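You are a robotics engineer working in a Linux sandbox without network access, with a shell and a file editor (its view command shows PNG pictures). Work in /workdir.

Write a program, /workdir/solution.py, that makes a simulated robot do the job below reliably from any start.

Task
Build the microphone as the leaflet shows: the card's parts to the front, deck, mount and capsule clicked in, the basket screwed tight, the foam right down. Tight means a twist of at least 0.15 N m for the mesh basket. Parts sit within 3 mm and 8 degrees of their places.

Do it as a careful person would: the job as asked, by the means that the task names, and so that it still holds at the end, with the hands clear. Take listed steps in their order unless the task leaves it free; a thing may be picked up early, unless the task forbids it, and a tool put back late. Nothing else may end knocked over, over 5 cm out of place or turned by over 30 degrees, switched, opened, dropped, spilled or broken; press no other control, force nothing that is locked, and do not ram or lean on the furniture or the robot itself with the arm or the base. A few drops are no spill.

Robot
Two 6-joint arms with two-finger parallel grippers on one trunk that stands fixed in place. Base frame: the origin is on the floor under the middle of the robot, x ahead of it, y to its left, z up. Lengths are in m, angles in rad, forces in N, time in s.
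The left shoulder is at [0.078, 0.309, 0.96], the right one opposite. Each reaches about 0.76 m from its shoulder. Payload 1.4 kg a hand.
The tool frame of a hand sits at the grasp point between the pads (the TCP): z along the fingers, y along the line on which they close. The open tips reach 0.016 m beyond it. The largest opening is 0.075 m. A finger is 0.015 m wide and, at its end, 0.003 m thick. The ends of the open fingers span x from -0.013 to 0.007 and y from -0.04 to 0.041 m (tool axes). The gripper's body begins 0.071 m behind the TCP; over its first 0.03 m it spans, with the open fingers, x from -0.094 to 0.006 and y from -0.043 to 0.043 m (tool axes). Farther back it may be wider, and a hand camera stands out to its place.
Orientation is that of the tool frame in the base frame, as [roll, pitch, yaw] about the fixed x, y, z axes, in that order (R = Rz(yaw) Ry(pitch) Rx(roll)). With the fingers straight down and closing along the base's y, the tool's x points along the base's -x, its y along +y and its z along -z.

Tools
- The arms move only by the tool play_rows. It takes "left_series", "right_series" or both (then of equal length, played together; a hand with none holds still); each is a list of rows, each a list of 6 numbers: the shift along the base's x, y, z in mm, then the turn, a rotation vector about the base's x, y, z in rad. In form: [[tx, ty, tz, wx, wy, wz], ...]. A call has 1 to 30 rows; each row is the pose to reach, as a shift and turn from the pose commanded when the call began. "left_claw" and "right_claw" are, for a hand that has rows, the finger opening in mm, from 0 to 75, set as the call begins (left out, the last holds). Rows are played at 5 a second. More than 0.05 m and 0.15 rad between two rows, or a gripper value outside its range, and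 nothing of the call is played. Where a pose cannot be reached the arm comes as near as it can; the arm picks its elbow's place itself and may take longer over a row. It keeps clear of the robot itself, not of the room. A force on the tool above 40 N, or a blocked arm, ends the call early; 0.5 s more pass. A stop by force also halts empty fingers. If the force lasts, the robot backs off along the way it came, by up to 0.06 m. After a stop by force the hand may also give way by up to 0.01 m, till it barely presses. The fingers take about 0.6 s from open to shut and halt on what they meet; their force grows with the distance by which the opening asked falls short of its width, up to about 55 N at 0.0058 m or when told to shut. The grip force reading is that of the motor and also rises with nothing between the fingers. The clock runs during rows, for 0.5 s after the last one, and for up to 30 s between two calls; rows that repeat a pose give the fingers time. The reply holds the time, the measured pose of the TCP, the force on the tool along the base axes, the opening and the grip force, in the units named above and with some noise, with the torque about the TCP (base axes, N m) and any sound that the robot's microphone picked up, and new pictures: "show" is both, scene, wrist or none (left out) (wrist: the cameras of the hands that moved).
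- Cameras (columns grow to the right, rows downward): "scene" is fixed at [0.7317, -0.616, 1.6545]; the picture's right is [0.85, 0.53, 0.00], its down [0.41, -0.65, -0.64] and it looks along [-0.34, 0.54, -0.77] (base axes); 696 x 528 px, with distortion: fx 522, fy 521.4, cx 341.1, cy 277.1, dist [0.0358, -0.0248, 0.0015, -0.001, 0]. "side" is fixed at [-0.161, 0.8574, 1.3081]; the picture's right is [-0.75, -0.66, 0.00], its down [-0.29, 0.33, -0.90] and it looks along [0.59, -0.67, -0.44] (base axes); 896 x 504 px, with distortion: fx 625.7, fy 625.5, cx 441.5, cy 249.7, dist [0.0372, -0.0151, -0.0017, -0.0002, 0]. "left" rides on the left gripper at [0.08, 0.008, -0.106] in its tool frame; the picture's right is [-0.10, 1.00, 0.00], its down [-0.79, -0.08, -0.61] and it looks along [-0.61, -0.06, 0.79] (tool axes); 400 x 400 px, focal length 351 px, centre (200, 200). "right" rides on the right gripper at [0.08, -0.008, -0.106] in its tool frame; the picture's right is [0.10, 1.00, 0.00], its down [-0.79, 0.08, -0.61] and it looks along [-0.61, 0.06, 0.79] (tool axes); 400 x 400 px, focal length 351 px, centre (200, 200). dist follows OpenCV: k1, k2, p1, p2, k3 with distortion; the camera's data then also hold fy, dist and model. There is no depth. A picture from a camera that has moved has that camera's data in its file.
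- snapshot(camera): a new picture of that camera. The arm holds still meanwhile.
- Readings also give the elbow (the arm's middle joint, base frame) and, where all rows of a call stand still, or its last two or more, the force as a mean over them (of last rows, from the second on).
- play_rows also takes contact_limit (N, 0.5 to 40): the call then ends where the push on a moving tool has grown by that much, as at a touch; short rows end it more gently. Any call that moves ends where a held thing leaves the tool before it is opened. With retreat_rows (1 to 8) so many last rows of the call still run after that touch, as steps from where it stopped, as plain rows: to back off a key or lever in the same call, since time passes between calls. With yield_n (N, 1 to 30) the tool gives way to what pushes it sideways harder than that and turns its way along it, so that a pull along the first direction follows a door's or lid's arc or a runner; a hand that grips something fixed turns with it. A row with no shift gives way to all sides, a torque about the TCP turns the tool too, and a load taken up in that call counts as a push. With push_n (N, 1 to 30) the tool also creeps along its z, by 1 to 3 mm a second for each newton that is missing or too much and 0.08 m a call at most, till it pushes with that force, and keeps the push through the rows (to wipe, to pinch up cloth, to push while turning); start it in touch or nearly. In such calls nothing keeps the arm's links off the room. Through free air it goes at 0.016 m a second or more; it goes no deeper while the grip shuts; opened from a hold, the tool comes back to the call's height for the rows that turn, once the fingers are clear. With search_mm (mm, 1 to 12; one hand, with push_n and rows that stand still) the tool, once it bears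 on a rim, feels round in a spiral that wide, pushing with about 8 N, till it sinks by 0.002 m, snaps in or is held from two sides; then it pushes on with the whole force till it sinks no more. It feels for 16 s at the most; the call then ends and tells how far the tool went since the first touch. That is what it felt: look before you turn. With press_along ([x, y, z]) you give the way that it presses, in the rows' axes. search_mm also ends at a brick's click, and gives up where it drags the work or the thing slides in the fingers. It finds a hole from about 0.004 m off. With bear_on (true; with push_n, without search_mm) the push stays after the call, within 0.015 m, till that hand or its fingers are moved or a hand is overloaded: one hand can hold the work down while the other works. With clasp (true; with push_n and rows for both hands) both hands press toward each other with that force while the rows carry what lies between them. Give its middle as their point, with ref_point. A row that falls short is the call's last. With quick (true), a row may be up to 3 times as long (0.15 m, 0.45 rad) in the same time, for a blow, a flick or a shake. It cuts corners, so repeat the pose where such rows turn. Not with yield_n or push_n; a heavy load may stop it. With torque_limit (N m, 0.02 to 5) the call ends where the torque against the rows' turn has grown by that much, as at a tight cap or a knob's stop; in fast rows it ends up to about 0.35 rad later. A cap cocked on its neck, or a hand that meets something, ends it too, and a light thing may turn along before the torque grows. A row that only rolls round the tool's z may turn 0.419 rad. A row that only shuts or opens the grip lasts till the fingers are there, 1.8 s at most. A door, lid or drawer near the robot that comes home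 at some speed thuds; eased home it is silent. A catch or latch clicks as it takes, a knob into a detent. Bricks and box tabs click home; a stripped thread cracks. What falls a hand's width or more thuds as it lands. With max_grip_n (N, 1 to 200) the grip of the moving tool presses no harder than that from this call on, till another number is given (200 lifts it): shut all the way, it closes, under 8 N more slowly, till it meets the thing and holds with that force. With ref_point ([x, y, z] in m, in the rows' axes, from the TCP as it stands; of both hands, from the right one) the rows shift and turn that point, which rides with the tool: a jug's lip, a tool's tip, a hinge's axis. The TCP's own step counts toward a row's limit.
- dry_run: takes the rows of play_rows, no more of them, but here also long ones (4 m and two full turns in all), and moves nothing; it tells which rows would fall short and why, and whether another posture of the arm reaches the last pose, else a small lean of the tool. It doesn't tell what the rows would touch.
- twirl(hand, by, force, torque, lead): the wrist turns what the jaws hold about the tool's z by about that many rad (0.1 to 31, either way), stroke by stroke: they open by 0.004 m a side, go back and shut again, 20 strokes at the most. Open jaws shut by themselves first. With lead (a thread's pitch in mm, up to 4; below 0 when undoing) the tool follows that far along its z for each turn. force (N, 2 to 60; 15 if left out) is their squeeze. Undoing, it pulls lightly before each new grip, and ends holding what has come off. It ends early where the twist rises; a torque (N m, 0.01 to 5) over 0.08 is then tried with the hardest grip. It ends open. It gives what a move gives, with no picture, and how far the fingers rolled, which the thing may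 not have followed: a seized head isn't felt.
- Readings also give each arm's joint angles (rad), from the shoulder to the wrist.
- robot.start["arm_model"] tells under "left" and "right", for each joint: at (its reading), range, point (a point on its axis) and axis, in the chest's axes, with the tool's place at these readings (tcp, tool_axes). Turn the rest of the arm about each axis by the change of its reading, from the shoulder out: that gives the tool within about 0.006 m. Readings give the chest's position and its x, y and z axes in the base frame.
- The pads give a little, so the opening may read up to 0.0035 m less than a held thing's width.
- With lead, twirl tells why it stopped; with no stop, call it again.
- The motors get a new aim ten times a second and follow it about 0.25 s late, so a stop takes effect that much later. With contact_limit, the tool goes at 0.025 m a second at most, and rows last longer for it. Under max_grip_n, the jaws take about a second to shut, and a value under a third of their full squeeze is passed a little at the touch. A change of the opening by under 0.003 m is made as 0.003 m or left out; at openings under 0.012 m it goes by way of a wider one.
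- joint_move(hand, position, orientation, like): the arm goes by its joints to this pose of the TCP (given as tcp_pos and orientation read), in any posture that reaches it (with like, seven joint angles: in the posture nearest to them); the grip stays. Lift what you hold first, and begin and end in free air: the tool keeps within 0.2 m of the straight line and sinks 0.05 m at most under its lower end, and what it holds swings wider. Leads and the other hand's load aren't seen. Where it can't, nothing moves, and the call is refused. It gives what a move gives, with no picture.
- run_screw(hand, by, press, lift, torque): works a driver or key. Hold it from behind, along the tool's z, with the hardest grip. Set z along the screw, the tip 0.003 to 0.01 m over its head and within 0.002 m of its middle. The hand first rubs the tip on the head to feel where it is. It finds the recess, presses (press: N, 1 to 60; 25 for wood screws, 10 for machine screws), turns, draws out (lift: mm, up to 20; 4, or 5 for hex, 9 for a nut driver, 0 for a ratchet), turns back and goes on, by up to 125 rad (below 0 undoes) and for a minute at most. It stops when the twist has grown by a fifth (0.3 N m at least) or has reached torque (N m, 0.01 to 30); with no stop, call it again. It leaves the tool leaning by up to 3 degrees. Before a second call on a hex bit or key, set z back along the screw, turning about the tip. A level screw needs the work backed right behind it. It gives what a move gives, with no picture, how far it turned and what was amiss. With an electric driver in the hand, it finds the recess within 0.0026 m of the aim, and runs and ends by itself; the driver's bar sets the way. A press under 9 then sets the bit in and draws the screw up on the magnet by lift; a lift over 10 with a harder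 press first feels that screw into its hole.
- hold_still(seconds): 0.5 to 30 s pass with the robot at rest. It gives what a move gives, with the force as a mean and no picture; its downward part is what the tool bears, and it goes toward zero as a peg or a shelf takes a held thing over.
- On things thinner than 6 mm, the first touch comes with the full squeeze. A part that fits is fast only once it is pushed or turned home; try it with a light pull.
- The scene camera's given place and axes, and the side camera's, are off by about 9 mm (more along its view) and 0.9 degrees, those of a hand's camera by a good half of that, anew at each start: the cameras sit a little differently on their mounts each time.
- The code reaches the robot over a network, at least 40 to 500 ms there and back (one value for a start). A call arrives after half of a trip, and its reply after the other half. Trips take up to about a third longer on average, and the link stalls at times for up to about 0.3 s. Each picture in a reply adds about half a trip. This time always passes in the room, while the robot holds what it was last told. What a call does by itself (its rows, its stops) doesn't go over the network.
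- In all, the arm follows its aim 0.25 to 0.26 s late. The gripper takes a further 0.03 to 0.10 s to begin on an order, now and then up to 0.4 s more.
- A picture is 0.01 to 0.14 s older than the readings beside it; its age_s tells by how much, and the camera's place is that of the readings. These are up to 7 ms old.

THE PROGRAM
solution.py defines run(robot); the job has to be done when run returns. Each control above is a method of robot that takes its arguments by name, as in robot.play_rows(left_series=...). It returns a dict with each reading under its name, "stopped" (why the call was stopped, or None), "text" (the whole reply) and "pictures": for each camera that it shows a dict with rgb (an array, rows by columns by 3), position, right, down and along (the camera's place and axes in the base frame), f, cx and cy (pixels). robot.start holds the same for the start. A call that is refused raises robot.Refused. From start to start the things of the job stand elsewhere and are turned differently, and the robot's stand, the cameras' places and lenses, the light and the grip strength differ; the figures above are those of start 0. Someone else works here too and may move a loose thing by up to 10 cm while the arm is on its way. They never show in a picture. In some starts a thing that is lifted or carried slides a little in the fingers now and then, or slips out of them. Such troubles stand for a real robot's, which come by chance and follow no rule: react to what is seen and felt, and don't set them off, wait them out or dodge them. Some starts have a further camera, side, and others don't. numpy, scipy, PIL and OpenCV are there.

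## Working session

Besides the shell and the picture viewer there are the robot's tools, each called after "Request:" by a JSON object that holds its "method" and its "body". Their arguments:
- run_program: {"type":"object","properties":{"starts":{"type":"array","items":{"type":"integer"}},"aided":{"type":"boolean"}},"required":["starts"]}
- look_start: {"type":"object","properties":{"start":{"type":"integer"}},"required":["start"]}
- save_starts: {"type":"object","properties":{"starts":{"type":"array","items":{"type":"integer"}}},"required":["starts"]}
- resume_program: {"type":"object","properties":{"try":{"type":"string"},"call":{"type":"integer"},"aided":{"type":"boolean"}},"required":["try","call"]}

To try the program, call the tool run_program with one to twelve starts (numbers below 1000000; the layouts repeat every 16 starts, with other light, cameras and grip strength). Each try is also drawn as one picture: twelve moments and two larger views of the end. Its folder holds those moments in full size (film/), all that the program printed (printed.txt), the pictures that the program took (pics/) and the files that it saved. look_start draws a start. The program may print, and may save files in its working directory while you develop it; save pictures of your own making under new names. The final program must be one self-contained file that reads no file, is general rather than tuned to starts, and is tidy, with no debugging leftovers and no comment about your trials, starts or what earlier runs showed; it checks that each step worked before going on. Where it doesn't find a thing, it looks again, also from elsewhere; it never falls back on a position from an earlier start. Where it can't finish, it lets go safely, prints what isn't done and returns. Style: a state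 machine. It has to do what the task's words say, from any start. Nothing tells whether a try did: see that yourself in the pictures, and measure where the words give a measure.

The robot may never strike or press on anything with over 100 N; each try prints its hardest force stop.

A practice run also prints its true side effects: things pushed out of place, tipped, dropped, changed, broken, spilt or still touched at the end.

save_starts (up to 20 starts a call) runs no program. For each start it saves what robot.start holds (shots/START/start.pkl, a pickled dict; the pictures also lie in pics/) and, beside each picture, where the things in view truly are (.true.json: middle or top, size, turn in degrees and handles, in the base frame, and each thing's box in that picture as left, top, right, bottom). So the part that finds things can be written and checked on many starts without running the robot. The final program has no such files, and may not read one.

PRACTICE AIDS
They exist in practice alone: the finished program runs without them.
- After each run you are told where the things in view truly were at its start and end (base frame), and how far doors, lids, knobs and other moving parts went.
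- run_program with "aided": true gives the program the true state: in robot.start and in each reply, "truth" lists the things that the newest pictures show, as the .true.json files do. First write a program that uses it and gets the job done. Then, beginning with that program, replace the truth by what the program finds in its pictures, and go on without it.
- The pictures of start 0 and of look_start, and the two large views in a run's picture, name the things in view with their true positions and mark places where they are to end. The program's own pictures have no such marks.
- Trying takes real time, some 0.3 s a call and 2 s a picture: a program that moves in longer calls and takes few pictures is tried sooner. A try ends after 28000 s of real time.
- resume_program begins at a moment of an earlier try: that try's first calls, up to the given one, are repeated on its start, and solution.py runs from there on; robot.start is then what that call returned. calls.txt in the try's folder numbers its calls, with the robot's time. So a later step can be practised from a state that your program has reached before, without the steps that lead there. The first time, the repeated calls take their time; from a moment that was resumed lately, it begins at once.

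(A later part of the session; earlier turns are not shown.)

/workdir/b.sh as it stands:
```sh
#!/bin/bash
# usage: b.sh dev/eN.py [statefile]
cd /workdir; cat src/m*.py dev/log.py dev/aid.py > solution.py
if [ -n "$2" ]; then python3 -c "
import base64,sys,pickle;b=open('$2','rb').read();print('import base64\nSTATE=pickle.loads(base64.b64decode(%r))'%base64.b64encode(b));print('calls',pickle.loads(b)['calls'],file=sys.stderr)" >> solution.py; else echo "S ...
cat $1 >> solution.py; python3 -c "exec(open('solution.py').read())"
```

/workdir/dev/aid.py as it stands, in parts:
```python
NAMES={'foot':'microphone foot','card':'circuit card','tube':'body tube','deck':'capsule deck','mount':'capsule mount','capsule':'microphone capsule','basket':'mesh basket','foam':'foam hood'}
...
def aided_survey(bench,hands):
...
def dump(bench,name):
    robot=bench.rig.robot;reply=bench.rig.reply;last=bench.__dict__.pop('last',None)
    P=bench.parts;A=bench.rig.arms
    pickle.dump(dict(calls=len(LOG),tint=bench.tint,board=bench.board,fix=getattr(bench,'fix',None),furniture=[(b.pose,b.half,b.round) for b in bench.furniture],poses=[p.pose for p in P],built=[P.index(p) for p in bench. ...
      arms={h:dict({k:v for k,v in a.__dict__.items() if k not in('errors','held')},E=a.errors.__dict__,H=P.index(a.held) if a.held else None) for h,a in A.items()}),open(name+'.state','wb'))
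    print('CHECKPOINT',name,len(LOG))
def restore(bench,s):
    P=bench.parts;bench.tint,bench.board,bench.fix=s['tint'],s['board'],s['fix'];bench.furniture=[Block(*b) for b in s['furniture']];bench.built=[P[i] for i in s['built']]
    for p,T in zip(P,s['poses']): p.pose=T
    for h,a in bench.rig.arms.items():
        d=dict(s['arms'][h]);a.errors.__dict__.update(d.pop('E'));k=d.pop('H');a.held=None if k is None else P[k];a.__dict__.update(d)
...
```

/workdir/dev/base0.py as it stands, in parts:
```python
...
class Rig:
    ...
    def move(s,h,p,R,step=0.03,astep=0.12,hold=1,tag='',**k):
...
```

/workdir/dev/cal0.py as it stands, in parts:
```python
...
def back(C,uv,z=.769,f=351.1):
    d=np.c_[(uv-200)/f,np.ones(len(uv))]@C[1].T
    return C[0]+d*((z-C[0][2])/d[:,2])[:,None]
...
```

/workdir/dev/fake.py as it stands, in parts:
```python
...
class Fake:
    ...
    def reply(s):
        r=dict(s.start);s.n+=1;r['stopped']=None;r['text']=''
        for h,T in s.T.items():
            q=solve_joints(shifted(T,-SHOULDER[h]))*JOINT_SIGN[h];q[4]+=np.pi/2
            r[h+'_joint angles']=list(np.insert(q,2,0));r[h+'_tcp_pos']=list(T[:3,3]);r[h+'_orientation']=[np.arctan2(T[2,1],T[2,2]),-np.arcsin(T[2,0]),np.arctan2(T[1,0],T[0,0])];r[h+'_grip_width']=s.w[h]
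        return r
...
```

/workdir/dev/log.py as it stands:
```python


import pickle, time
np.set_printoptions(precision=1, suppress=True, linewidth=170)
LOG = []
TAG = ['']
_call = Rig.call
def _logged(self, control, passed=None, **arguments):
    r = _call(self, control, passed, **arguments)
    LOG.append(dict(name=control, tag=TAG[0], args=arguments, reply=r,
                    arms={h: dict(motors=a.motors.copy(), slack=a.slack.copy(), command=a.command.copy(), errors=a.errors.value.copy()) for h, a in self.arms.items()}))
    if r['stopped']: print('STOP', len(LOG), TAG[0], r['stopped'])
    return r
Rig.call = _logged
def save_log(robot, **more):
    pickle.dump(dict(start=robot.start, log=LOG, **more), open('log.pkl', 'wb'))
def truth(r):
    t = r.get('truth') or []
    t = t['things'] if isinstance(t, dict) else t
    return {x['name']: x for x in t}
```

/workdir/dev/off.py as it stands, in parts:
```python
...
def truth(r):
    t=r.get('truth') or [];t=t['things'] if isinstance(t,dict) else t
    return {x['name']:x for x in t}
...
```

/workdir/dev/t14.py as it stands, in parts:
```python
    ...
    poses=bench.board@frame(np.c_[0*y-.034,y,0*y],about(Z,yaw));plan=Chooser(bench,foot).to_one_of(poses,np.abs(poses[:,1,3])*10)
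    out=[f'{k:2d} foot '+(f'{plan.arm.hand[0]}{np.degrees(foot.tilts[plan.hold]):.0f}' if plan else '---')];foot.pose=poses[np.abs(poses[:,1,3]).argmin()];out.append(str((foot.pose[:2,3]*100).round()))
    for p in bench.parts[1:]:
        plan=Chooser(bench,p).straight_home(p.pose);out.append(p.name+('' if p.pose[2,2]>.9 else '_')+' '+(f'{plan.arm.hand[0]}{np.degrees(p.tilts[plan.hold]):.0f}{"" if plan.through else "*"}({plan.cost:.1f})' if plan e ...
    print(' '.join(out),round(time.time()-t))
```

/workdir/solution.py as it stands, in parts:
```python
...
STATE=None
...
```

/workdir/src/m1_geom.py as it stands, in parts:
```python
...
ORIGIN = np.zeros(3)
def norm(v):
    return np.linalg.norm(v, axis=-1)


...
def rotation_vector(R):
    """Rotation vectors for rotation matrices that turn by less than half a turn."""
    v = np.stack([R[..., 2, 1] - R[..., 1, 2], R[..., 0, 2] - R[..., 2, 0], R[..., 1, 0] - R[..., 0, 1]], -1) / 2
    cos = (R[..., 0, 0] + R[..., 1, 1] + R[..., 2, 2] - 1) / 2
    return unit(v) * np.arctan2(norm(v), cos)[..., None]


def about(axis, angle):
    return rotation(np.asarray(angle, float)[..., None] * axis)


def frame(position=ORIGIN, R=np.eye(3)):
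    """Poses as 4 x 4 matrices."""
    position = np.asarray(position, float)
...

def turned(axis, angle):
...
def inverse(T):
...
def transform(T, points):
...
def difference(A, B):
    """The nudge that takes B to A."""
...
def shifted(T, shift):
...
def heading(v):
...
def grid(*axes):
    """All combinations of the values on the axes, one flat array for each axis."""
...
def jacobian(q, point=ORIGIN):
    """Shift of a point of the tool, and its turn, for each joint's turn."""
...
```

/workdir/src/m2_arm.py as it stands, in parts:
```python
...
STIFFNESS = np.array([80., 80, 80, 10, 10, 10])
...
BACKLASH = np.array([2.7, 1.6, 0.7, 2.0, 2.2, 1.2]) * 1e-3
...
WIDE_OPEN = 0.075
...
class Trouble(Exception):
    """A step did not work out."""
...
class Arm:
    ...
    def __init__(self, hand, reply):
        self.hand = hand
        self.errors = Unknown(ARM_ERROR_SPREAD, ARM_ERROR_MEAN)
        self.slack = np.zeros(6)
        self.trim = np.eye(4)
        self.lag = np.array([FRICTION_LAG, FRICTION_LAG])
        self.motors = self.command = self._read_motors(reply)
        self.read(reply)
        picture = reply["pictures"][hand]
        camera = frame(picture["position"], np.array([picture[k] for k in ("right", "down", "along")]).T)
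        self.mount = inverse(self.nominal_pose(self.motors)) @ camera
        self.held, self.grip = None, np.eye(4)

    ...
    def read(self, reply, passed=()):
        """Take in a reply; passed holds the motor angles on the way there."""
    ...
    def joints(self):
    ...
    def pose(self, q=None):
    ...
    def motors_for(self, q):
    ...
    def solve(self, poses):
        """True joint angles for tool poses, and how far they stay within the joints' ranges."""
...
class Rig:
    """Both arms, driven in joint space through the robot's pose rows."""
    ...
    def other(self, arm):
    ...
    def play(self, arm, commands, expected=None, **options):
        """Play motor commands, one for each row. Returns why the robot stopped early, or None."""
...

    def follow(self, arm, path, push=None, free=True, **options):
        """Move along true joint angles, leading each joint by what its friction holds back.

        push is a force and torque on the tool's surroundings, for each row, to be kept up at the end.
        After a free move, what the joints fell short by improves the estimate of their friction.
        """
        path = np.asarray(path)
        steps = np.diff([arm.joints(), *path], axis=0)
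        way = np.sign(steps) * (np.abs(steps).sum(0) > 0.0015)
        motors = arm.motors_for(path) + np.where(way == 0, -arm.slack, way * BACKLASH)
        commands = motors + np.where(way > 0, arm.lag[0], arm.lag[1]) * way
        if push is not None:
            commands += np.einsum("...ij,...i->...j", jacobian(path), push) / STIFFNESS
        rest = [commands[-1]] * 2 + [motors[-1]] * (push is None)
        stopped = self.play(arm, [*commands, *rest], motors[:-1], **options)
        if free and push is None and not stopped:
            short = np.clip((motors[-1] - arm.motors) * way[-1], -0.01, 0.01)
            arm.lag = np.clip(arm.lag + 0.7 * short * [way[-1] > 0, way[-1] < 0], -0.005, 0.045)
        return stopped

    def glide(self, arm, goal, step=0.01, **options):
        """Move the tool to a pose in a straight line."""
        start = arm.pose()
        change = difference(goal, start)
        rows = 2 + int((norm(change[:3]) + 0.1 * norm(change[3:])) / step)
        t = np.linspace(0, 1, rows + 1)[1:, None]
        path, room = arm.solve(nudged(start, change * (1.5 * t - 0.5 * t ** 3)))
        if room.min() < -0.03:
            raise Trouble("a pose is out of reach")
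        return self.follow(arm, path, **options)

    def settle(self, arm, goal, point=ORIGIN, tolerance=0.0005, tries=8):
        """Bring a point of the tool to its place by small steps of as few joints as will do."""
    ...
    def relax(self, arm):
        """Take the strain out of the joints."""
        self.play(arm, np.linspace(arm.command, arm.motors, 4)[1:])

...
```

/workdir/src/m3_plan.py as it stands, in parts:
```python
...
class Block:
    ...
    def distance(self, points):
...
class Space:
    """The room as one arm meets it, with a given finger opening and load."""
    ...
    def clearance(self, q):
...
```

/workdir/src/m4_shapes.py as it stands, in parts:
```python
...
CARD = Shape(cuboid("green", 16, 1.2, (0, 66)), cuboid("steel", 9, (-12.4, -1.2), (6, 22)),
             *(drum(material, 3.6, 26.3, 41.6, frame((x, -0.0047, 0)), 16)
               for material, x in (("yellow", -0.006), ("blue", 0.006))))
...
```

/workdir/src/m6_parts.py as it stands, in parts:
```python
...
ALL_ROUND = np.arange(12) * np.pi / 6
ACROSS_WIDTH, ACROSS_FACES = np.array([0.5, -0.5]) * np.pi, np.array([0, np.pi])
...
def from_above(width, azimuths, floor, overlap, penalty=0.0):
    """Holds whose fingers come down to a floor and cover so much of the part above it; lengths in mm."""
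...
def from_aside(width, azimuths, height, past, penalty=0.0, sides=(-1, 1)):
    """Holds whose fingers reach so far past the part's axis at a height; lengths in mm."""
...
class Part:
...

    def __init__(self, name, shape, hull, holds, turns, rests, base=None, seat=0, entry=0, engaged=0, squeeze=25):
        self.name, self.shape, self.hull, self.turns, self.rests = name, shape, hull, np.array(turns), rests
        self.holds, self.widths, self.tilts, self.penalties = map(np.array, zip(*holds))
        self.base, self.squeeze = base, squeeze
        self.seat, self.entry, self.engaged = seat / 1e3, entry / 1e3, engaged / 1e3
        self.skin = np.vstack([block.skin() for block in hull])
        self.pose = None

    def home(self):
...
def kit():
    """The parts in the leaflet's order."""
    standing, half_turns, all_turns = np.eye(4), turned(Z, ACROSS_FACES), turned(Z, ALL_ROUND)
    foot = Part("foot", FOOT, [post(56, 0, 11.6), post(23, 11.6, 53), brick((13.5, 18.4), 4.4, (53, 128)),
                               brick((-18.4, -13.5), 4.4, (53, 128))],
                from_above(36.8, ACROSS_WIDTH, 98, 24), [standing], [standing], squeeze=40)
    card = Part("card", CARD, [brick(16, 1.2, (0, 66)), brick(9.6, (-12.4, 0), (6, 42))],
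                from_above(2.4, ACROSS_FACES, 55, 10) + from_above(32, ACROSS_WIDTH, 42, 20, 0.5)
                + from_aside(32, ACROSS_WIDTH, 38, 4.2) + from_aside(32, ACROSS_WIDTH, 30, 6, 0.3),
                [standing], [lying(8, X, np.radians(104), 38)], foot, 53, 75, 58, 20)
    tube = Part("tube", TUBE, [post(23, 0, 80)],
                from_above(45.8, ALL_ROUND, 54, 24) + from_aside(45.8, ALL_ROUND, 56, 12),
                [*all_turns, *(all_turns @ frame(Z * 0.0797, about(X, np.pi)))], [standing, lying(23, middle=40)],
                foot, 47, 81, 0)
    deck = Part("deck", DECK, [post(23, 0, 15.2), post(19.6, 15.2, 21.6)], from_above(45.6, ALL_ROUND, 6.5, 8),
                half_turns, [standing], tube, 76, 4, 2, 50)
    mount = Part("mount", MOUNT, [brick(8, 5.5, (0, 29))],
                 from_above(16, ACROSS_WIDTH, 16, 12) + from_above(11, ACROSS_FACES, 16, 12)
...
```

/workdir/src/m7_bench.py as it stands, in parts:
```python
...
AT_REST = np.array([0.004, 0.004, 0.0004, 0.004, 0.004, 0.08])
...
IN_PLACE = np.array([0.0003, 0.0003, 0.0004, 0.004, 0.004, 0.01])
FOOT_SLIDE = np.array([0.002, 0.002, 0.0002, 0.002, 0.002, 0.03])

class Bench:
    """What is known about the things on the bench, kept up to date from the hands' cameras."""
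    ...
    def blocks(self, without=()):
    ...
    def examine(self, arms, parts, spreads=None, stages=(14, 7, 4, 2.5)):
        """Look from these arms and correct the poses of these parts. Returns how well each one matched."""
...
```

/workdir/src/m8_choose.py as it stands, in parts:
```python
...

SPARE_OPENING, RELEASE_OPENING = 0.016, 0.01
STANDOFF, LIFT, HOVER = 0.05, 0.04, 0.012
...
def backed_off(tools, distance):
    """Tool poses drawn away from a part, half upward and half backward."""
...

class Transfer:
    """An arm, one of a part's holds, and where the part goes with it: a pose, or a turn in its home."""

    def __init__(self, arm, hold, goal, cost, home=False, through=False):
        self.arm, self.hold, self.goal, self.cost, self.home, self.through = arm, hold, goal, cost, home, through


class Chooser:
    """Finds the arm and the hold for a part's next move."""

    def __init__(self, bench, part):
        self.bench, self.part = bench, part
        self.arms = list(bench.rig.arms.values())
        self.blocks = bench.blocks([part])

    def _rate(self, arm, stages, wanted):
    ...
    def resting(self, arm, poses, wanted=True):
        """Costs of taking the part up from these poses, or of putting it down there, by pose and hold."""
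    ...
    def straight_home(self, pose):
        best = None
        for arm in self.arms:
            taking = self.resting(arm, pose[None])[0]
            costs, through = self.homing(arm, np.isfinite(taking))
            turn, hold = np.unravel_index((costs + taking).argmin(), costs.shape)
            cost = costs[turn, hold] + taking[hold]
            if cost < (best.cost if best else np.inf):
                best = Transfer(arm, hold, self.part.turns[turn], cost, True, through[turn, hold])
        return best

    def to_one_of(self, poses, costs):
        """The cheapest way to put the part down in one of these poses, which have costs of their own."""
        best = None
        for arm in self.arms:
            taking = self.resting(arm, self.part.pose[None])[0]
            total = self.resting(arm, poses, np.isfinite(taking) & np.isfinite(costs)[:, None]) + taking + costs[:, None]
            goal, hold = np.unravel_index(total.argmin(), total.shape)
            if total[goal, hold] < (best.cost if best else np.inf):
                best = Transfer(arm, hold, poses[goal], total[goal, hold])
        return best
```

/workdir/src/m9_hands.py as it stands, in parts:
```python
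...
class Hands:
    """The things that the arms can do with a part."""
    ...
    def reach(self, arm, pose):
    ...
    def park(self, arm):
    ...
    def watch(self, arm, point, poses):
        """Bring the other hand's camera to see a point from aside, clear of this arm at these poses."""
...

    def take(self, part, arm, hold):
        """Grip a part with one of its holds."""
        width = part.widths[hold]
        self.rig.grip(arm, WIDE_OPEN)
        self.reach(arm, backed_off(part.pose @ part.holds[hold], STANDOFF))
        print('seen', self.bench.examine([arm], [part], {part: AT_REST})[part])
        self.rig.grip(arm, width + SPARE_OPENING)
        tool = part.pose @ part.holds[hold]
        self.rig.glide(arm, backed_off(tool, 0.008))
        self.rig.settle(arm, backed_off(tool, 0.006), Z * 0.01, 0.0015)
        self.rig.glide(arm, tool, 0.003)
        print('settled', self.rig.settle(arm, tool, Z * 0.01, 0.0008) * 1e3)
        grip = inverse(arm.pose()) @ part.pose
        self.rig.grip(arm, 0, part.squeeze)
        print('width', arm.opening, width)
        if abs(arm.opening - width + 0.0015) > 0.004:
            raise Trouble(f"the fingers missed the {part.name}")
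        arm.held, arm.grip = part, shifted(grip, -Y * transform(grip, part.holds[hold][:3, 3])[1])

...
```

View /workdir/v/a.png

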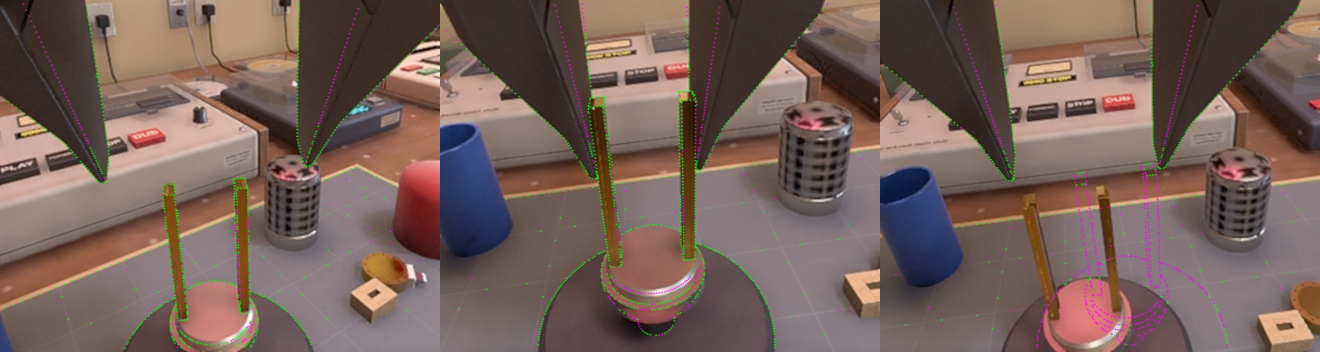

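```bash
cd /workdir && python3 - <<'E'
s=open('src/m2_arm.py').read()
old=s[s.index('    def follow(self'):s.index('    def glide')]
new='''    def follow(self, arm, path, push=None, free=True, **options):
        """Move along true joint angles, leading each joint by what its friction and its load hold back.

        push is a force and torque on the tool's surroundings, for each row, that is kept up at the end.
        After a free move, what the joints fell short by improves the estimate of their friction.
        """
        path = np.asarray(path)
        steps = np.diff([arm.joints(), *path], axis=0)
        way = np.sign(steps) * (np.abs(steps).sum(0) > 0.0015)
        motors = arm.motors_for(path) + np.where(way == 0, -arm.slack, way * BACKLASH)
        wrench = np.r_[Z * arm.burden, ORIGIN] + (0 if push is None else push)
        strained = motors + np.einsum("...ij,...i->...j", jacobian(path), wrench) / STIFFNESS
        commands = strained + np.where(way > 0, arm.lag[0], arm.lag[1]) * way
        stopped = self.play(arm, [*commands, commands[-1], commands[-1], strained[-1]], motors, **options)
        if free and push is None and not stopped and not arm.burden:
            short = np.clip((motors[-1] - arm.motors) * way[-1], -0.01, 0.01)
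            arm.lag = np.clip(arm.lag + 0.7 * short * [way[-1] > 0, way[-1] < 0], -0.005, 0.045)
        return stopped

'''
s=s.replace(old,new)
s=s.replace("self.held, self.grip = None, np.eye(4)","self.held, self.grip, self.burden = None, np.eye(4), 0.0")
s=s.replace('''        self.play(arm, np.linspace(arm.command, arm.motors, 4)[1:])''','''        arm.burden = 0.0
        self.play(arm, np.linspace(arm.command, arm.motors, 5)[1:])''')
open('src/m2_arm.py','w').write(s)
s=open('src/m8_choose.py').read()
s+='''
    def free_spots(self, radius):
        """Places on the mat, well apart, with room for the part."""
        x, y = grid(np.linspace(-0.05, 0.05, 5), np.linspace(-0.23, 0.23, 21))
        spots = transform(self.bench.board, np.c_[x, y, 0 * x + 0.008])
        room = np.min([block.distance(spots) for block in self.blocks if block.distance(spots + Z).min() < 0.99], 0)
        merit = np.where(room > radius + 0.008, np.minimum(room, 0.08) - 0.1 * norm(spots[:, :2] - (0.35, 0)), -np.inf)
        chosen = []
        while len(chosen) < 8 and np.isfinite(merit.max()):
            chosen.append(spots[merit.argmax()] - Z * 0.008)
            merit[norm(spots - chosen[-1]) < 0.045] = -np.inf
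        return np.reshape(chosen, (-1, 3))

    def by_way_of_the_mat(self):
        """A move to a pose on the mat from which the part can go straight home."""
        part = self.part
        spots = frame(self.free_spots(part.shape.radius))
        rests = [rest if rest[2, 2] > 0.9 and len(part.turns) > 2 else turned(Z, ALL_ROUND)[:, None] @ rest
                 for rest in part.rests]
        poses = np.vstack([(rest @ np.eye(4)).reshape(-1, 4, 4) for rest in rests])
        poses = (spots[:, None] @ poses).reshape(-1, 4, 4)
        onward = np.full(len(poses), np.inf)
        for arm in self.arms if len(poses) else ():
            homing = self.homing(arm)[0].min(0)
            onward = np.minimum(onward, (self.resting(arm, poses, np.isfinite(homing)) + homing).min(1))
        return self.to_one_of(poses, onward) if np.isfinite(onward).any() else None
'''
s=s.replace('''        rests = [rest if rest[2, 2] > 0.9 and len(part.turns) > 2 else turned(Z, ALL_ROUND)[:, None] @ rest
                 for rest in part.rests]
        poses = np.vstack([(rest @ np.eye(4)).reshape(-1, 4, 4) for rest in rests])
        poses = (spots[:, None] @ poses).reshape(-1, 4, 4)
''','''        yaws = [ALL_ROUND[:1 if rest[2, 2] > 0.9 and len(part.turns) > 2 else None] for rest in part.rests]
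        poses = np.vstack([turned(Z, yaw) @ rest for yaw, rest in zip(yaws, part.rests)])
        poses = (spots[:, None] @ poses).reshape(-1, 4, 4)
''')
open('src/m8_choose.py','w').write(s)
s=open('dev/t14.py').read()
s=s.replace("plan=Chooser(bench,p).straight_home(p.pose);out.append(","""plan=Chooser(bench,p).straight_home(p.pose)
        if not plan:
            via=Chooser(bench,p).by_way_of_the_mat()
            if via: out.append(f'[{via.arm.hand[0]}{np.degrees(p.tilts[via.hold]):.0f}]');p.pose=via.goal;plan=Chooser(bench,p).straight_home(p.pose)
        out.append(""")
open('dev/t14.py','w').write(s)
E
cat > dev/t15.py <<'E'
exec(open('dev/t14.py').read().split("    t=time.time()")[0])
foot=bench.foot;card=bench.parts[1];print(card.pose*1e3,transform(card.pose,CARD.corners)[:,2].min())
foot.pose=bench.board@frame((-.034,0,0),about(Z,np.pi/2));C=Chooser(bench,card)
for arm in C.arms:
    tools=card.pose@card.holds;q,room=arm.solve(tools);tk=C.resting(arm,card.pose[None])[0];h=C.homing(arm)[0][0]
    for i in range(len(q)):
        if tools[i,2,2]<-.6 and card.widths[i]>.02 and room[i]>0: print(arm.hand,i,np.degrees(card.tilts[i]).round(),'room',room[i].round(2),'gap',(Space(arm,C.blocks,opening=.048).clearance(q[i])*1e3).round(1),tk[i].round(1),h[i].round(1))
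    print('home',[(i,int(np.degrees(card.tilts[i]))) for i in np.nonzero(np.isfinite(h))[0].tolist()])
E
python3 dev/t15.py 11
```

```text
[[ 766.   155.5  623.7  379.3]
 [ 642.8 -185.3 -743.3  100.5]
 [   0.   970.3 -241.9  787.5]
 [   0.     0.     0.  1000. ]] 0.7693967028095253
left 61 90.0 room 0.09 gap -18.4 inf inf
left 62 100.0 room 0.42 gap -29.1 inf inf
left 63 110.0 room 0.71 gap -20.7 inf inf
left 89 90.0 room 0.14 gap -25.8 inf inf
left 90 100.0 room 0.45 gap -28.8 inf inf
left 91 110.0 room 0.73 gap -21.5 inf inf
home [(14, 20), (15, 29), (16, 40), (17, 50), (32, 20), (33, 29), (34, 40), (35, 50), (57, 50), (58, 59), (59, 70), (60, 80), (85, 50), (86, 59), (87, 70), (88, 80)]
right 37 60.0 room 0.3 gap -26.0 inf inf
right 38 70.0 room 0.35 gap -21.9 inf inf
right 39 80.0 room 0.36 gap -19.3 inf inf
right 40 90.0 room 0.35 gap -14.7 inf inf
right 41 100.0 room 0.29 gap -5.7 inf inf
right 42 110.0 room 0.2 gap -4.8 inf inf
right 58 60.0 room 0.21 gap -5.8 inf 4.3
right 59 70.0 room 0.3 gap -7.3 inf 4.4
right 60 80.0 room 0.35 gap -19.5 inf 4.5
right 61 90.0 room 0.37 gap -18.4 inf 4.6
right 62 100.0 room 0.35 gap -29.1 inf inf
right 63 110.0 room 0.3 gap -20.7 inf inf
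right 65 60.0 room 0.32 gap -30.0 inf inf
right 66 70.0 room 0.37 gap -22.1 inf inf
right 67 80.0 room 0.37 gap -17.7 inf inf
right 68 90.0 room 0.34 gap -8.2 inf inf
right 69 100.0 room 0.28 gap -5.5 inf inf
right 70 110.0 room 0.18 gap -4.7 inf inf
right 86 60.0 room 0.24 gap -5.6 inf 4.4
right 87 70.0 room 0.33 gap -13.9 inf 4.5
right 88 80.0 room 0.37 gap -13.3 inf 4.6
right 89 90.0 room 0.37 gap -25.8 inf 4.8
right 90 100.0 room 0.35 gap -28.8 inf inf
right 91 110.0 room 0.29 gap -21.5 inf inf
home [(6, 29), (7, 40), (8, 50), (33, 29), (34, 40), (35, 50), (57, 50), (58, 59), (59, 70), (60, 80), (61, 90), (85, 50), (86, 59), (87, 70), (88, 80), (89, 90)]
```

```bash
cd /workdir && cat > dev/t15.py <<'E'
src=open('dev/t14.py').read().split("    t=time.time()")[0]
exec(src+'''
    card=bench.parts[1];foot=bench.foot;L=inverse(bench.board)
    names=['table','board','rack','holder','dev','leaf']+[p.name+str(i) for p in bench.parts if p is not card for i in range(len(p.hull))]
    if card.pose[2,2]>.9: continue
    print(k,'card',(transform(L@card.pose,[0,0,.033])*1e3).round(),'top dir',np.degrees(heading((L@card.pose)[:3,2])).round(),'foot',((L@foot.pose)[:2,3]*1e3).round(),end=' ')
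    C=Chooser(bench,card)
    for arm in C.arms:
        tools=card.pose@card.holds;q,room=arm.solve(tools);ok=np.nonzero((tools[:,2,2]<-.6)&(card.widths>.02)&(room>.08))[0]
        if not len(ok): continue
        G=np.array([Space(arm,[b],opening=.048).clearance(q[ok]) for b in C.blocks]);i=G.min(0).argmax();print('|',arm.hand,(G.min(0)>.0008).sum(),ok[i],int(np.degrees(card.tilts[ok[i]])),names[G[:,i].argmin()],(G[:,i].min()*1e3).round(1),end=' ')
    print()
''')
E
python3 dev/t15.py
```

```text
0 card [-21.  98.  11.] top dir -131.0 foot [-56.  -9.] | right 0 38 70 rack -1.8 
1 card [-33. 173.  11.] top dir -19.0 foot [-35.  27.] | left 0 91 110 rack 0.0 
5 card [-18. 151.  11.] top dir 89.0 foot [ 20. -22.] | left 0 37 59 rack 0.6 
7 card [-54.  60.  11.] top dir -145.0 foot [ 28. -17.] | left 24 70 110 board 7.0 | right 8 65 59 board 4.0 
8 card [-59. 172.  11.] top dir -166.0 foot [-52.  11.] | left 1 37 59 rack 1.5 | right 1 37 59 rack 1.5 
9 card [-41. 172.  11.] top dir -173.0 foot [-71.  21.] | left 0 70 110 rack -3.0 | right 0 40 90 rack -3.7 
10 card [-61.  87.  11.] top dir -169.0 foot [-65. -29.] | left 8 65 59 board 4.0 | right 7 65 59 board 4.0 
11 card [-60.  31.  11.] top dir -50.0 foot [ 42. -15.] | left 2 91 110 board 7.0 | right 7 70 110 board 7.0 
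12 card [-73. 108.  11.] top dir -95.0 foot [49. 15.] | left 1 62 100 rack 0.8 | right 2 37 59 rack 3.3 
13 card [-27.  77.  11.] top dir 117.0 foot [ 24. -22.] | left 10 41 100 board 5.9 | right 0 42 110 foot3 -5.3 
14 card [-61. 136.  22.] top dir 40.0 foot [-31.  15.] | left 6 33 29 rack 4.0 | right 2 35 50 rack 1.9 
```

```bash
cd /workdir && python3 - <<'E'
s=open('src/m6_parts.py').read()
s=s.replace('''                from_above(2.4, ACROSS_FACES, 55, 10) + from_above(32, ACROSS_WIDTH, 42, 20, 0.5)
                + from_aside(32, ACROSS_WIDTH, 38, 4.2) + from_aside(32, ACROSS_WIDTH, 30, 6, 0.3),
''','''                from_above(2.4, ACROSS_FACES, 52, 12) + from_above(32, ACROSS_WIDTH, 42, 20, 0.5)
                + [hold for height in (8, 15, 22, 30, 37, 44)
                   for hold in from_aside(32, ACROSS_WIDTH, height, min(7, 14.8 - height / 4.1), abs(height - 37) / 40)],
''')
open('src/m6_parts.py','w').write(s)
s=open('src/m8_choose.py').read()
s=s.replace("SPARE_OPENING, RELEASE_OPENING = 0.016, 0.01","SPARE_OPENING, RELEASE_OPENING = 0.007, 0.008")
old=s[s.index('class Transfer'):s.index('class Chooser')]
s=s.replace(old,'''class Transfer:
    """An arm, one of a part's holds, and where the part goes with it: to a pose, or home by one of its turns."""

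    def __init__(self, arm, part, hold, cost, goal=None, turn=np.eye(4), through=False):
        self.arm, self.part, self.cost, self.goal, self.turn, self.through = arm, part, cost, goal, turn, through
        self.hold, self.width, self.tilt = turn @ part.holds[hold], part.widths[hold], part.tilts[hold]


''')
s=s.replace("Transfer(arm, hold, self.part.turns[turn], cost, True, through[turn, hold])","Transfer(arm, self.part, hold, cost, turn=self.part.turns[turn], through=through[turn, hold])")
s=s.replace("Transfer(arm, hold, poses[goal], total[goal, hold])","Transfer(arm, self.part, hold, total[goal, hold], poses[goal])")
open('src/m8_choose.py','w').write(s)
s=open('dev/t14.py').read()
s=s.replace('foot.tilts[plan.hold]','plan.tilt').replace('p.tilts[plan.hold]','plan.tilt').replace('p.tilts[via.hold]','via.tilt');open('dev/t14.py','w').write(s)

s=open('src/m9_hands.py').read()
old=s[s.index('    def take(self'):]
new='''    def take(self, move):
        """Grip a part with the hold chosen for a move."""
        arm, part = move.arm, move.part
        part.pose = part.pose @ inverse(move.turn)
        self.rig.grip(arm, WIDE_OPEN)
        self.reach(arm, backed_off(part.pose @ move.hold, STANDOFF))
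        seated = part in self.bench.built and part is not self.bench.foot
        print('seen', self.bench.examine([arm], [part], {part: SEATING if seated else AT_REST})[part])
        tool = part.pose @ move.hold
        q = arm.solve(backed_off(tool, np.array([[0], [0.015]])))[0]
        spares = np.array([0.018, 0.014, 0.01, SPARE_OPENING])
        gaps = np.array([Space(arm, self.bench.blocks([part]), opening=min(move.width + spare, WIDE_OPEN)).clearance(q).min()
                         for spare in spares])
        spare = spares[np.argmax(gaps >= np.minimum(0.3 * spares, gaps[-1] - 0.0003))]
        self.rig.grip(arm, move.width + spare)
        self.rig.glide(arm, backed_off(tool, 0.018))
        self.rig.settle(arm, backed_off(tool, 0.016), Z * 0.01, 0.001)
        self.rig.glide(arm, backed_off(tool, 0.001), 0.004)
        print('spare', spare, 'settled', self.rig.settle(arm, tool, Z * 0.01, 0.0008) * 1e3)
        grip = inverse(arm.pose()) @ part.pose
        self.rig.grip(arm, 0, part.squeeze)
        print('width', arm.opening, move.width)
        if abs(arm.opening - move.width + 0.001) > 0.004:
            raise Trouble(f"the fingers missed the {part.name}")
        arm.held, arm.grip = part, shifted(grip, -Y * transform(grip, move.hold[:3, 3])[1])

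    def lift(self, arm, height=LIFT):
        arm.burden = arm.held.weight
        if self.rig.glide(arm, shifted(arm.pose(), Z * height), 0.006, free=False):
            raise Trouble("a move was stopped")

    def let_go(self, arm, play=RELEASE_OPENING):
        part = arm.held
        self.rig.relax(arm)
        part.pose = arm.pose() @ arm.grip
        self.rig.grip(arm, arm.opening + play + 0.001)
        arm.held = None
        self.rig.glide(arm, backed_off(arm.pose(), 0.04), 0.007)

    def put(self, arm, pose):
        """Set the held part down."""
        part = arm.held
        self.reach(arm, shifted(pose @ inverse(arm.grip), Z * 0.025))
        print('over', difference(arm.pose() @ arm.grip, pose) * 1e3, arm.force)
        if part is not self.bench.foot:
            print('held', self.bench.examine([arm], [part])[part])
        tool = pose @ inverse(arm.grip)
        self.rig.glide(arm, shifted(tool, Z * 0.008), 0.005)
        self.rig.settle(arm, shifted(tool, Z * 0.006), arm.grip[:3, 3], 0.002, 3)
        self.rig.glide(arm, shifted(tool, -Z * 0.003), 0.002, free=False)
        self.let_go(arm)
        part.pose = frame((*part.pose[:2, 3], pose[2, 3]), pose[:3, :3])

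    @staticmethod
    def offset(arm):
        """Where the held part is, in the frame of its home."""
        return transform(inverse(arm.held.home()) @ arm.pose() @ arm.grip, ORIGIN)

    @staticmethod
    def tool_for(arm, rise):
        """The tool's pose that has the held part so far above its home."""
        return arm.held.home() @ frame(Z * rise) @ inverse(arm.grip)

    def align(self, arm, low):
        """Bring the held part just above its guide, by what both cameras see."""
        part = arm.held
        hover = self.tool_for(arm, part.entry + HOVER)
        self.reach(arm, hover)
        lowest = self.tool_for(arm, low)
        watcher = self.watch(arm, transform(part.home(), Z * part.entry), [hover, lowest, backed_off(lowest, 0.04)])
        stack = [p for p in self.bench.built if p.name != "card"]
        seen = self.bench.examine([arm, watcher], [part, *stack])
        for _ in range(4):
            print('  align', self.offset(arm) * 1e3, rotation_vector((inverse(part.home()) @ arm.pose() @ arm.grip)[:3, :3]) * 57.3, [f'{a:.2f}' for a, n in seen.values()])
            if _ and norm(self.offset(arm)[:2]) < 0.0007:
                break
            if not _:
                self.rig.glide(arm, self.tool_for(arm, part.entry + 0.006), 0.004)
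            self.rig.settle(arm, self.tool_for(arm, part.entry + 0.004), arm.grip[:3, 3], 0.0004)
            seen = self.bench.examine([arm, watcher], [part, *stack], stages=(7, 4, 2.5))
        return watcher

    def press(self, arm, forces):
        """Push the held part straight down with one force after another."""
        q = arm.joints()
        lever = arm.pose()[:3, :3] @ arm.grip[:3, 3]
        push = np.array([np.r_[-Z * force, np.cross(lever, -Z * force)] for force in forces])
        return self.rig.follow(arm, [q] * len(forces), push)
'''
s=s.replace(old,new);open('src/m9_hands.py','w').write(s)
s=open('src/m7_bench.py').read()
s=s.replace("FOOT_SLIDE =","SEATING = np.array([0.0007, 0.0007, 0.004, 0.03, 0.03, 0.03])\nFOOT_SLIDE =");open('src/m7_bench.py','w').write(s)
s=open('src/m6_parts.py').read()
s=s.replace("engaged=0, squeeze=25):","engaged=0, squeeze=25,\n                 weight=0):").replace("self.base, self.squeeze = base, squeeze","self.base, self.squeeze, self.weight = base, squeeze, weight").replace("squeeze=40)","squeeze=55, weight=10)")
open('src/m6_parts.py','w').write(s)
E
cat > dev/e7.py <<'E'


def sound(rig): return [l for l in rig.reply['text'].split('\n') if 'ound' in l or 'click' in l or 'hear' in l]
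def rel(bench,part):
    T=truth(bench.rig.reply);n=NAMES[part.name]
    if n in T and NAMES['foot'] in T:
        a,b=T[n],T[NAMES['foot']];print('  TRUE',part.name,(np.array(a['centre'])-b['centre'])[:2]*1e3,'z',(np.array(a['foot_top_z'])-.769)*1e3,'yaw',a['yaw']-b['yaw'],a['tilt'])
def probe(hands,arm,low,top):
    rig=hands.rig;part=arm.held;out=[]
    r=part.entry+.002
    while r>low-.0065:
        r-=.002 if (r>part.entry-.007 or r<low+.004) else min(.012,r-low-.003)
        rig.glide(arm,hands.tool_for(arm,r),.004,free=False);o=hands.offset(arm)*1e3;out.append(f'{r*1e3:.0f}:{o[2]:.1f}({o[0]:.1f},{o[1]:.1f}){sound(rig) or ""}')
        if o[2]-r*1e3>7: break
    print('  down',' '.join(out));out=[]
    for f in range(4,top+1,4):
        st=hands.press(arm,[f-2,f]);o=hands.offset(arm)*1e3;out.append(f'{f}N:{o[2]:.1f}({o[0]:.1f},{o[1]:.1f})f{arm.force[2]:.0f}{sound(rig) or ""}')
        if sound(rig) or st: break
    rig.relax(arm);print('  push',' '.join(out),'relaxed',hands.offset(arm)*1e3)
def run(robot):
    rig=Rig(robot);bench=Bench(rig);hands=Hands(bench);foot=bench.foot
    try:
        if STATE: restore(bench,STATE)
        else: aided_survey(bench,hands);dump(bench,'survey')
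        y,yaw=grid(np.array([-.04,-.02,0,.02]),np.radians([-90 if bench.parts[1].pose[2,2]>.9 else 90]))
        poses=bench.board@frame(np.c_[0*y-.034,y,0*y],about(Z,yaw))
        if len(bench.built)==1 and norm(difference(poses,foot.pose)*[1,1,1,.1,.1,.1]).min()>.012:
            plan=Chooser(bench,foot).to_one_of(poses,np.abs(poses[:,1,3])*10)
            hands.take(plan);z=plan.arm.pose()[2,3];hands.lift(plan.arm,.03);print('lifted',(plan.arm.pose()[2,3]-z)*1e3,plan.arm.force)
            hands.put(plan.arm,plan.goal)
            print(bench.examine([plan.arm],[foot],{foot:AT_REST},(25,14,7,4,2.5))[foot],difference(foot.pose,plan.goal)*1e3)
            dump(bench,'foot')
        for part in bench.parts[len(bench.built):4]:
            plan=Chooser(bench,part).straight_home(part.pose)
            if not plan:
                plan=Chooser(bench,part).by_way_of_the_mat();print('VIA',part.name,plan.arm.hand,np.degrees(plan.tilt))
                hands.park(rig.other(plan.arm));hands.take(plan);hands.lift(plan.arm);hands.put(plan.arm,plan.goal);plan=Chooser(bench,part).straight_home(part.pose)
            arm=plan.arm;print('==',part.name,arm.hand,np.degrees(plan.tilt),plan.width,plan.through)
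            hands.park(rig.other(arm));hands.take(plan);hands.lift(arm)
            low=0 if plan.through else part.engaged
            watcher=hands.align(arm,low);dump(bench,part.name+'_hover')
            probe(hands,arm,low,{'card':0,'tube':8,'foam':12,'basket':0}.get(part.name,28))
            stack=[p for p in bench.built if p.name!='card']
            bench.examine([arm,watcher],[part,*stack]);print('  seen',hands.offset(arm)*1e3);rel(bench,part)
            hands.let_go(arm);bench.built.append(part);print(sound(rig))
            if part.name=='card':
                part.pose=part.home()
            r=bench.examine([arm,watcher],[part,*stack],{part:SEATING});print('  after',difference(part.pose,part.home())*1e3,r[part]);rel(bench,part)
            dump(bench,part.name)
    finally:
        save_log(robot)
E
./b.sh dev/e7.py; python3 dev/t14.py 0 1 2 3 4 5 6 7 > /tmp/a & python3 dev/t14.py 8 9 10 11 12 13 14 15 >/tmp/b; wait; cat /tmp/a /tmp/b
```

```text
 0 foot l50 [48. -8.] [r90] card_ r70*(5.3) tube l40*(4.6) deck l30(1.7) mount r30(1.5) capsule r30(1.1) [r110] basket_ r80*(4.9) foam r30(1.3) 5
 1 foot l50 [49.  0.] card_ --- tube l30(1.2) deck l30(1.5) mount l30(1.4) capsule r30(1.5) [r110] basket_ r80*(4.9) foam r40*(4.4) 5
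 2 foot --- [42. -0.] card l30*(4.2) tube_ --- deck l20(1.3) mount l20(1.4) [r80] capsule_ r50*(5.1) basket r30(1.2) foam r30(1.3) 7
 3 foot l30 [37.  1.] card l20*(4.1) tube r20(1.0) deck l20(1.2) mount_ l70*(5.4) [r100] capsule_ r60*(5.1) basket r30(1.1) foam r30(1.3) 3
 4 foot l50 [ 37. -14.] card r20*(4.3) tube r30(1.1) deck r20(1.3) mount r20(1.1) capsule_ r60*(5.1) basket r20(1.1) foam r20(1.2) 2
 5 foot --- [45.  2.] card_ l80*(5.3) tube_ l50*(5.1) deck l20(1.3) mount l30(1.4) capsule_ r70*(5.2) [r110] basket_ r80*(4.8) foam r30(1.4) 5
 6 foot l30 [42. -0.] card l30*(4.3) tube l30(1.1) deck l20(1.3) mount l30(1.4) capsule_ --- basket r30(1.2) foam r30(1.3) 2
 7 foot r50 [48.  0.] card_ --- tube r30(1.2) deck l30(1.5) [l110] mount_ l90*(5.4) capsule r30(1.3) [r110] basket_ r80*(4.8) foam r30(2.1) 7
 8 foot --- [ 43. -12.] [r100] card_ r60*(5.2) tube r20(1.2) deck r30(1.5) mount r20(1.2) capsule_ --- basket r30(1.2) foam r30(1.2) 3
 9 foot l40 [44. -6.] [l100] card_ l70*(5.4) tube l30(1.3) deck l30(1.5) mount_ l60*(5.3) capsule r20(1.1) basket_ r80*(5.0) foam r30(1.2) 3
10 foot r40 [48. -2.] card_ --- tube l30(1.4) deck l30(1.5) [l50] mount l30(1.6) capsule r30(1.2) basket r30(1.4) foam r30(1.4) 4
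11 foot l40 [43.  0.] [r100] card_ r70*(5.3) tube l30(1.1) deck l20(1.3) mount l20(1.4) capsule r30(1.2) basket r30(1.2) foam r30(1.3) 3
12 foot r40 [48. -8.] card_ --- tube l40*(4.5) deck l30(1.8) mount_ l90*(5.5) capsule r30(1.1) basket_ r80*(5.1) foam r30(1.3) 2
13 foot l40 [38.  1.] [l100] card_ l60*(5.4) tube_ --- deck l20(1.3) mount l20(1.3) capsule l30(1.2) [r110] basket_ r80*(4.9) foam l30(1.2) 11
14 foot r30 [37. -6.] card_ l30*(4.7) tube l30(1.1) deck l20(1.3) mount r20(1.3) capsule r20(1.1) basket_ r90*(5.2) foam r30(1.3) 2
15 foot l40 [43. -1.] card l30*(4.3) tube l40*(4.5) deck l20(1.3) mount_ l80*(5.5) capsule_ --- basket_ r80*(5.0) foam r30(1.3) 2
```

Request:
{"method": "run_program", "body": {"starts": [11], "aided": true}}

```text
start 11: the program crashed; ended at 165 s after 62 calls; force stops 0; side effects: none; picture: runs/012_start11/film.png
truly, at the start (base frame, m): microphone foot middle [0.502, 0.03, 0.833], turned 75.0 degrees; circuit card middle [0.399, 0.077, 0.774], turned 40.0 degrees; body tube middle [0.556, 0.185, 0.809], turned -117.0 degrees; foam hood middle [0.485, -0.305, 0.792], turned -172.0 degrees; capsule deck middle [0.482, 0.263, 0.78], turned 173.0 degrees; capsule mount middle [0.415, 0.265, 0.783], turned -90.0 degrees; microphone capsule middle [0.415, -0.085, 0.794], turned -90.0 degrees; mesh basket middle [0.505, -0.09, 0.804], turned -90.0 degrees; microphone kit board middle [0.46, 0.045, 0.779], turned -90.0 degrees; cassette deck rewind button middle [0.645, 0.135, 0.826], slid to -0.0 (shut 0.0, open 0.002); cassette deck play button middle [0.645, 0.095, 0.826], slid to -0.0 (shut 0.0, open 0.002); cassette deck power switch middle [0.659, 0.21, 0.835], turned to 0.0 degrees (shut 0.0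, open 50.0); cassette deck forward button middle [0.645, 0.055, 0.826], slid to -0.0 (shut 0.0, open 0.002); disc writer verify button middle [0.63, -0.353, 0.802], slid to -0.0 (shut 0.0, open 0.002); drum sampler erase button middle [0.635, -0.525, 0.807], slid to -0.0 (shut 0.0, open 0.002); cassette deck stop button middle [0.645, 0.015, 0.826], slid to -0.0 (shut 0.0, open 0.002)
truly, at the end (base frame, m): microphone foot middle [0.416, 0.006, 0.837], turned 89.0 degrees; circuit card middle [0.399, 0.078, 0.775], turned 38.0 degrees; body tube middle [0.556, 0.185, 0.809], turned -117.0 degrees; foam hood middle [0.485, -0.305, 0.792], turned -172.0 degrees; capsule deck middle [0.482, 0.263, 0.78], turned 173.0 degrees; capsule mount middle [0.415, 0.265, 0.783], turned -90.0 degrees; microphone capsule middle [0.415, -0.085, 0.794], turned -90.0 degrees; mesh basket middle [0.505, -0.09, 0.804], turned -90.0 degrees; microphone leaflet middle [0.446, 0.608, 0.893], turned -90.0 degrees; disc writer verify button middle [0.63, -0.353, 0.802], slid to -0.0 (shut 0.0, open 0.002); cable tester test button middle [0.642, 0.395, 0.807], slid to -0.0 (shut 0.0, open 0.002)
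truly, parts that move: cassette deck rewind button slides from 0 (shut) to 2 (open) mm: -0 at the start, -0 to -0 on the way, -0 at the end; cassette deck play button slides from 0 (shut) to 2 (open) mm: -0 at the start, -0 to -0 on the way, -0 at the end; cassette deck power switch turns from 0 (shut) to 50 (open) degrees: 0 at the start, 0 to 0 on the way, 0 at the end; cassette deck forward button slides from 0 (shut) to 2 (open) mm: -0 at the start, -0 to -0 on the way, -0 at the end; disc writer verify button slides from 0 (shut) to 2 (open) mm: -0 at the start, -0 to -0 on the way, -0 at the end; drum sampler erase button slides from 0 (shut) to 2 (open) mm: -0 at the start, -0 to -0 on the way, -0 at the end; cassette deck stop button slides from 0 (shut) to 2 (open) mm: -0 at the start, -0 to -0 on the way, -0 at the end; drum sampler play button slides from 0 (shut) to 2 (open) mm: -0 at the start, -0 to -0 on the way, -0 at the end
CHECKPOINT survey 33
seen (np.float64(0.9652173913043478), 345)
spare 0.018 settled 0.3249023467248319
width 0.0369 0.0368
lifted 14.159002295101475 [ -3.9   2.8 -14.9]
over [-3.7  1.8 17.8 10.8 16.9 -4.3] [  3.   -3.  -11.4]
(np.float64(0.40350877192982454), 342) [-5.  -0.7  0.2  4.  -1.7 -4.4]
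CHECKPOINT foot 60
VIA card right 90.0
Traceback (most recent call last):
  File "solution.py", line 1568, in run
    hands.park(rig.other(plan.arm));hands.take(plan);hands.lift(plan.arm);hands.put(plan.arm,plan.goal);plan=Chooser(bench,part).straight_home(part.pose)
                                    ~~~~~~~~~~^^^^^^
  File "solution.py", line 1352, in take
    self.reach(arm, backed_off(part.pose @ move.hold, STANDOFF))
    ~~~~~~~~~~^^^^^^^^^^^^^^^^^^^^^^^^^^^^^^^^^^^^^^^^^^^^^^^^^^
  File "solution.py", line 1323, in reach
    self.go(arm, q)
    ~~~~~~~^^^^^^^^
  File "solution.py", line 1315, in go
    raise Trouble("there is no free route")
<run_path>.Trouble: there is no free route
```

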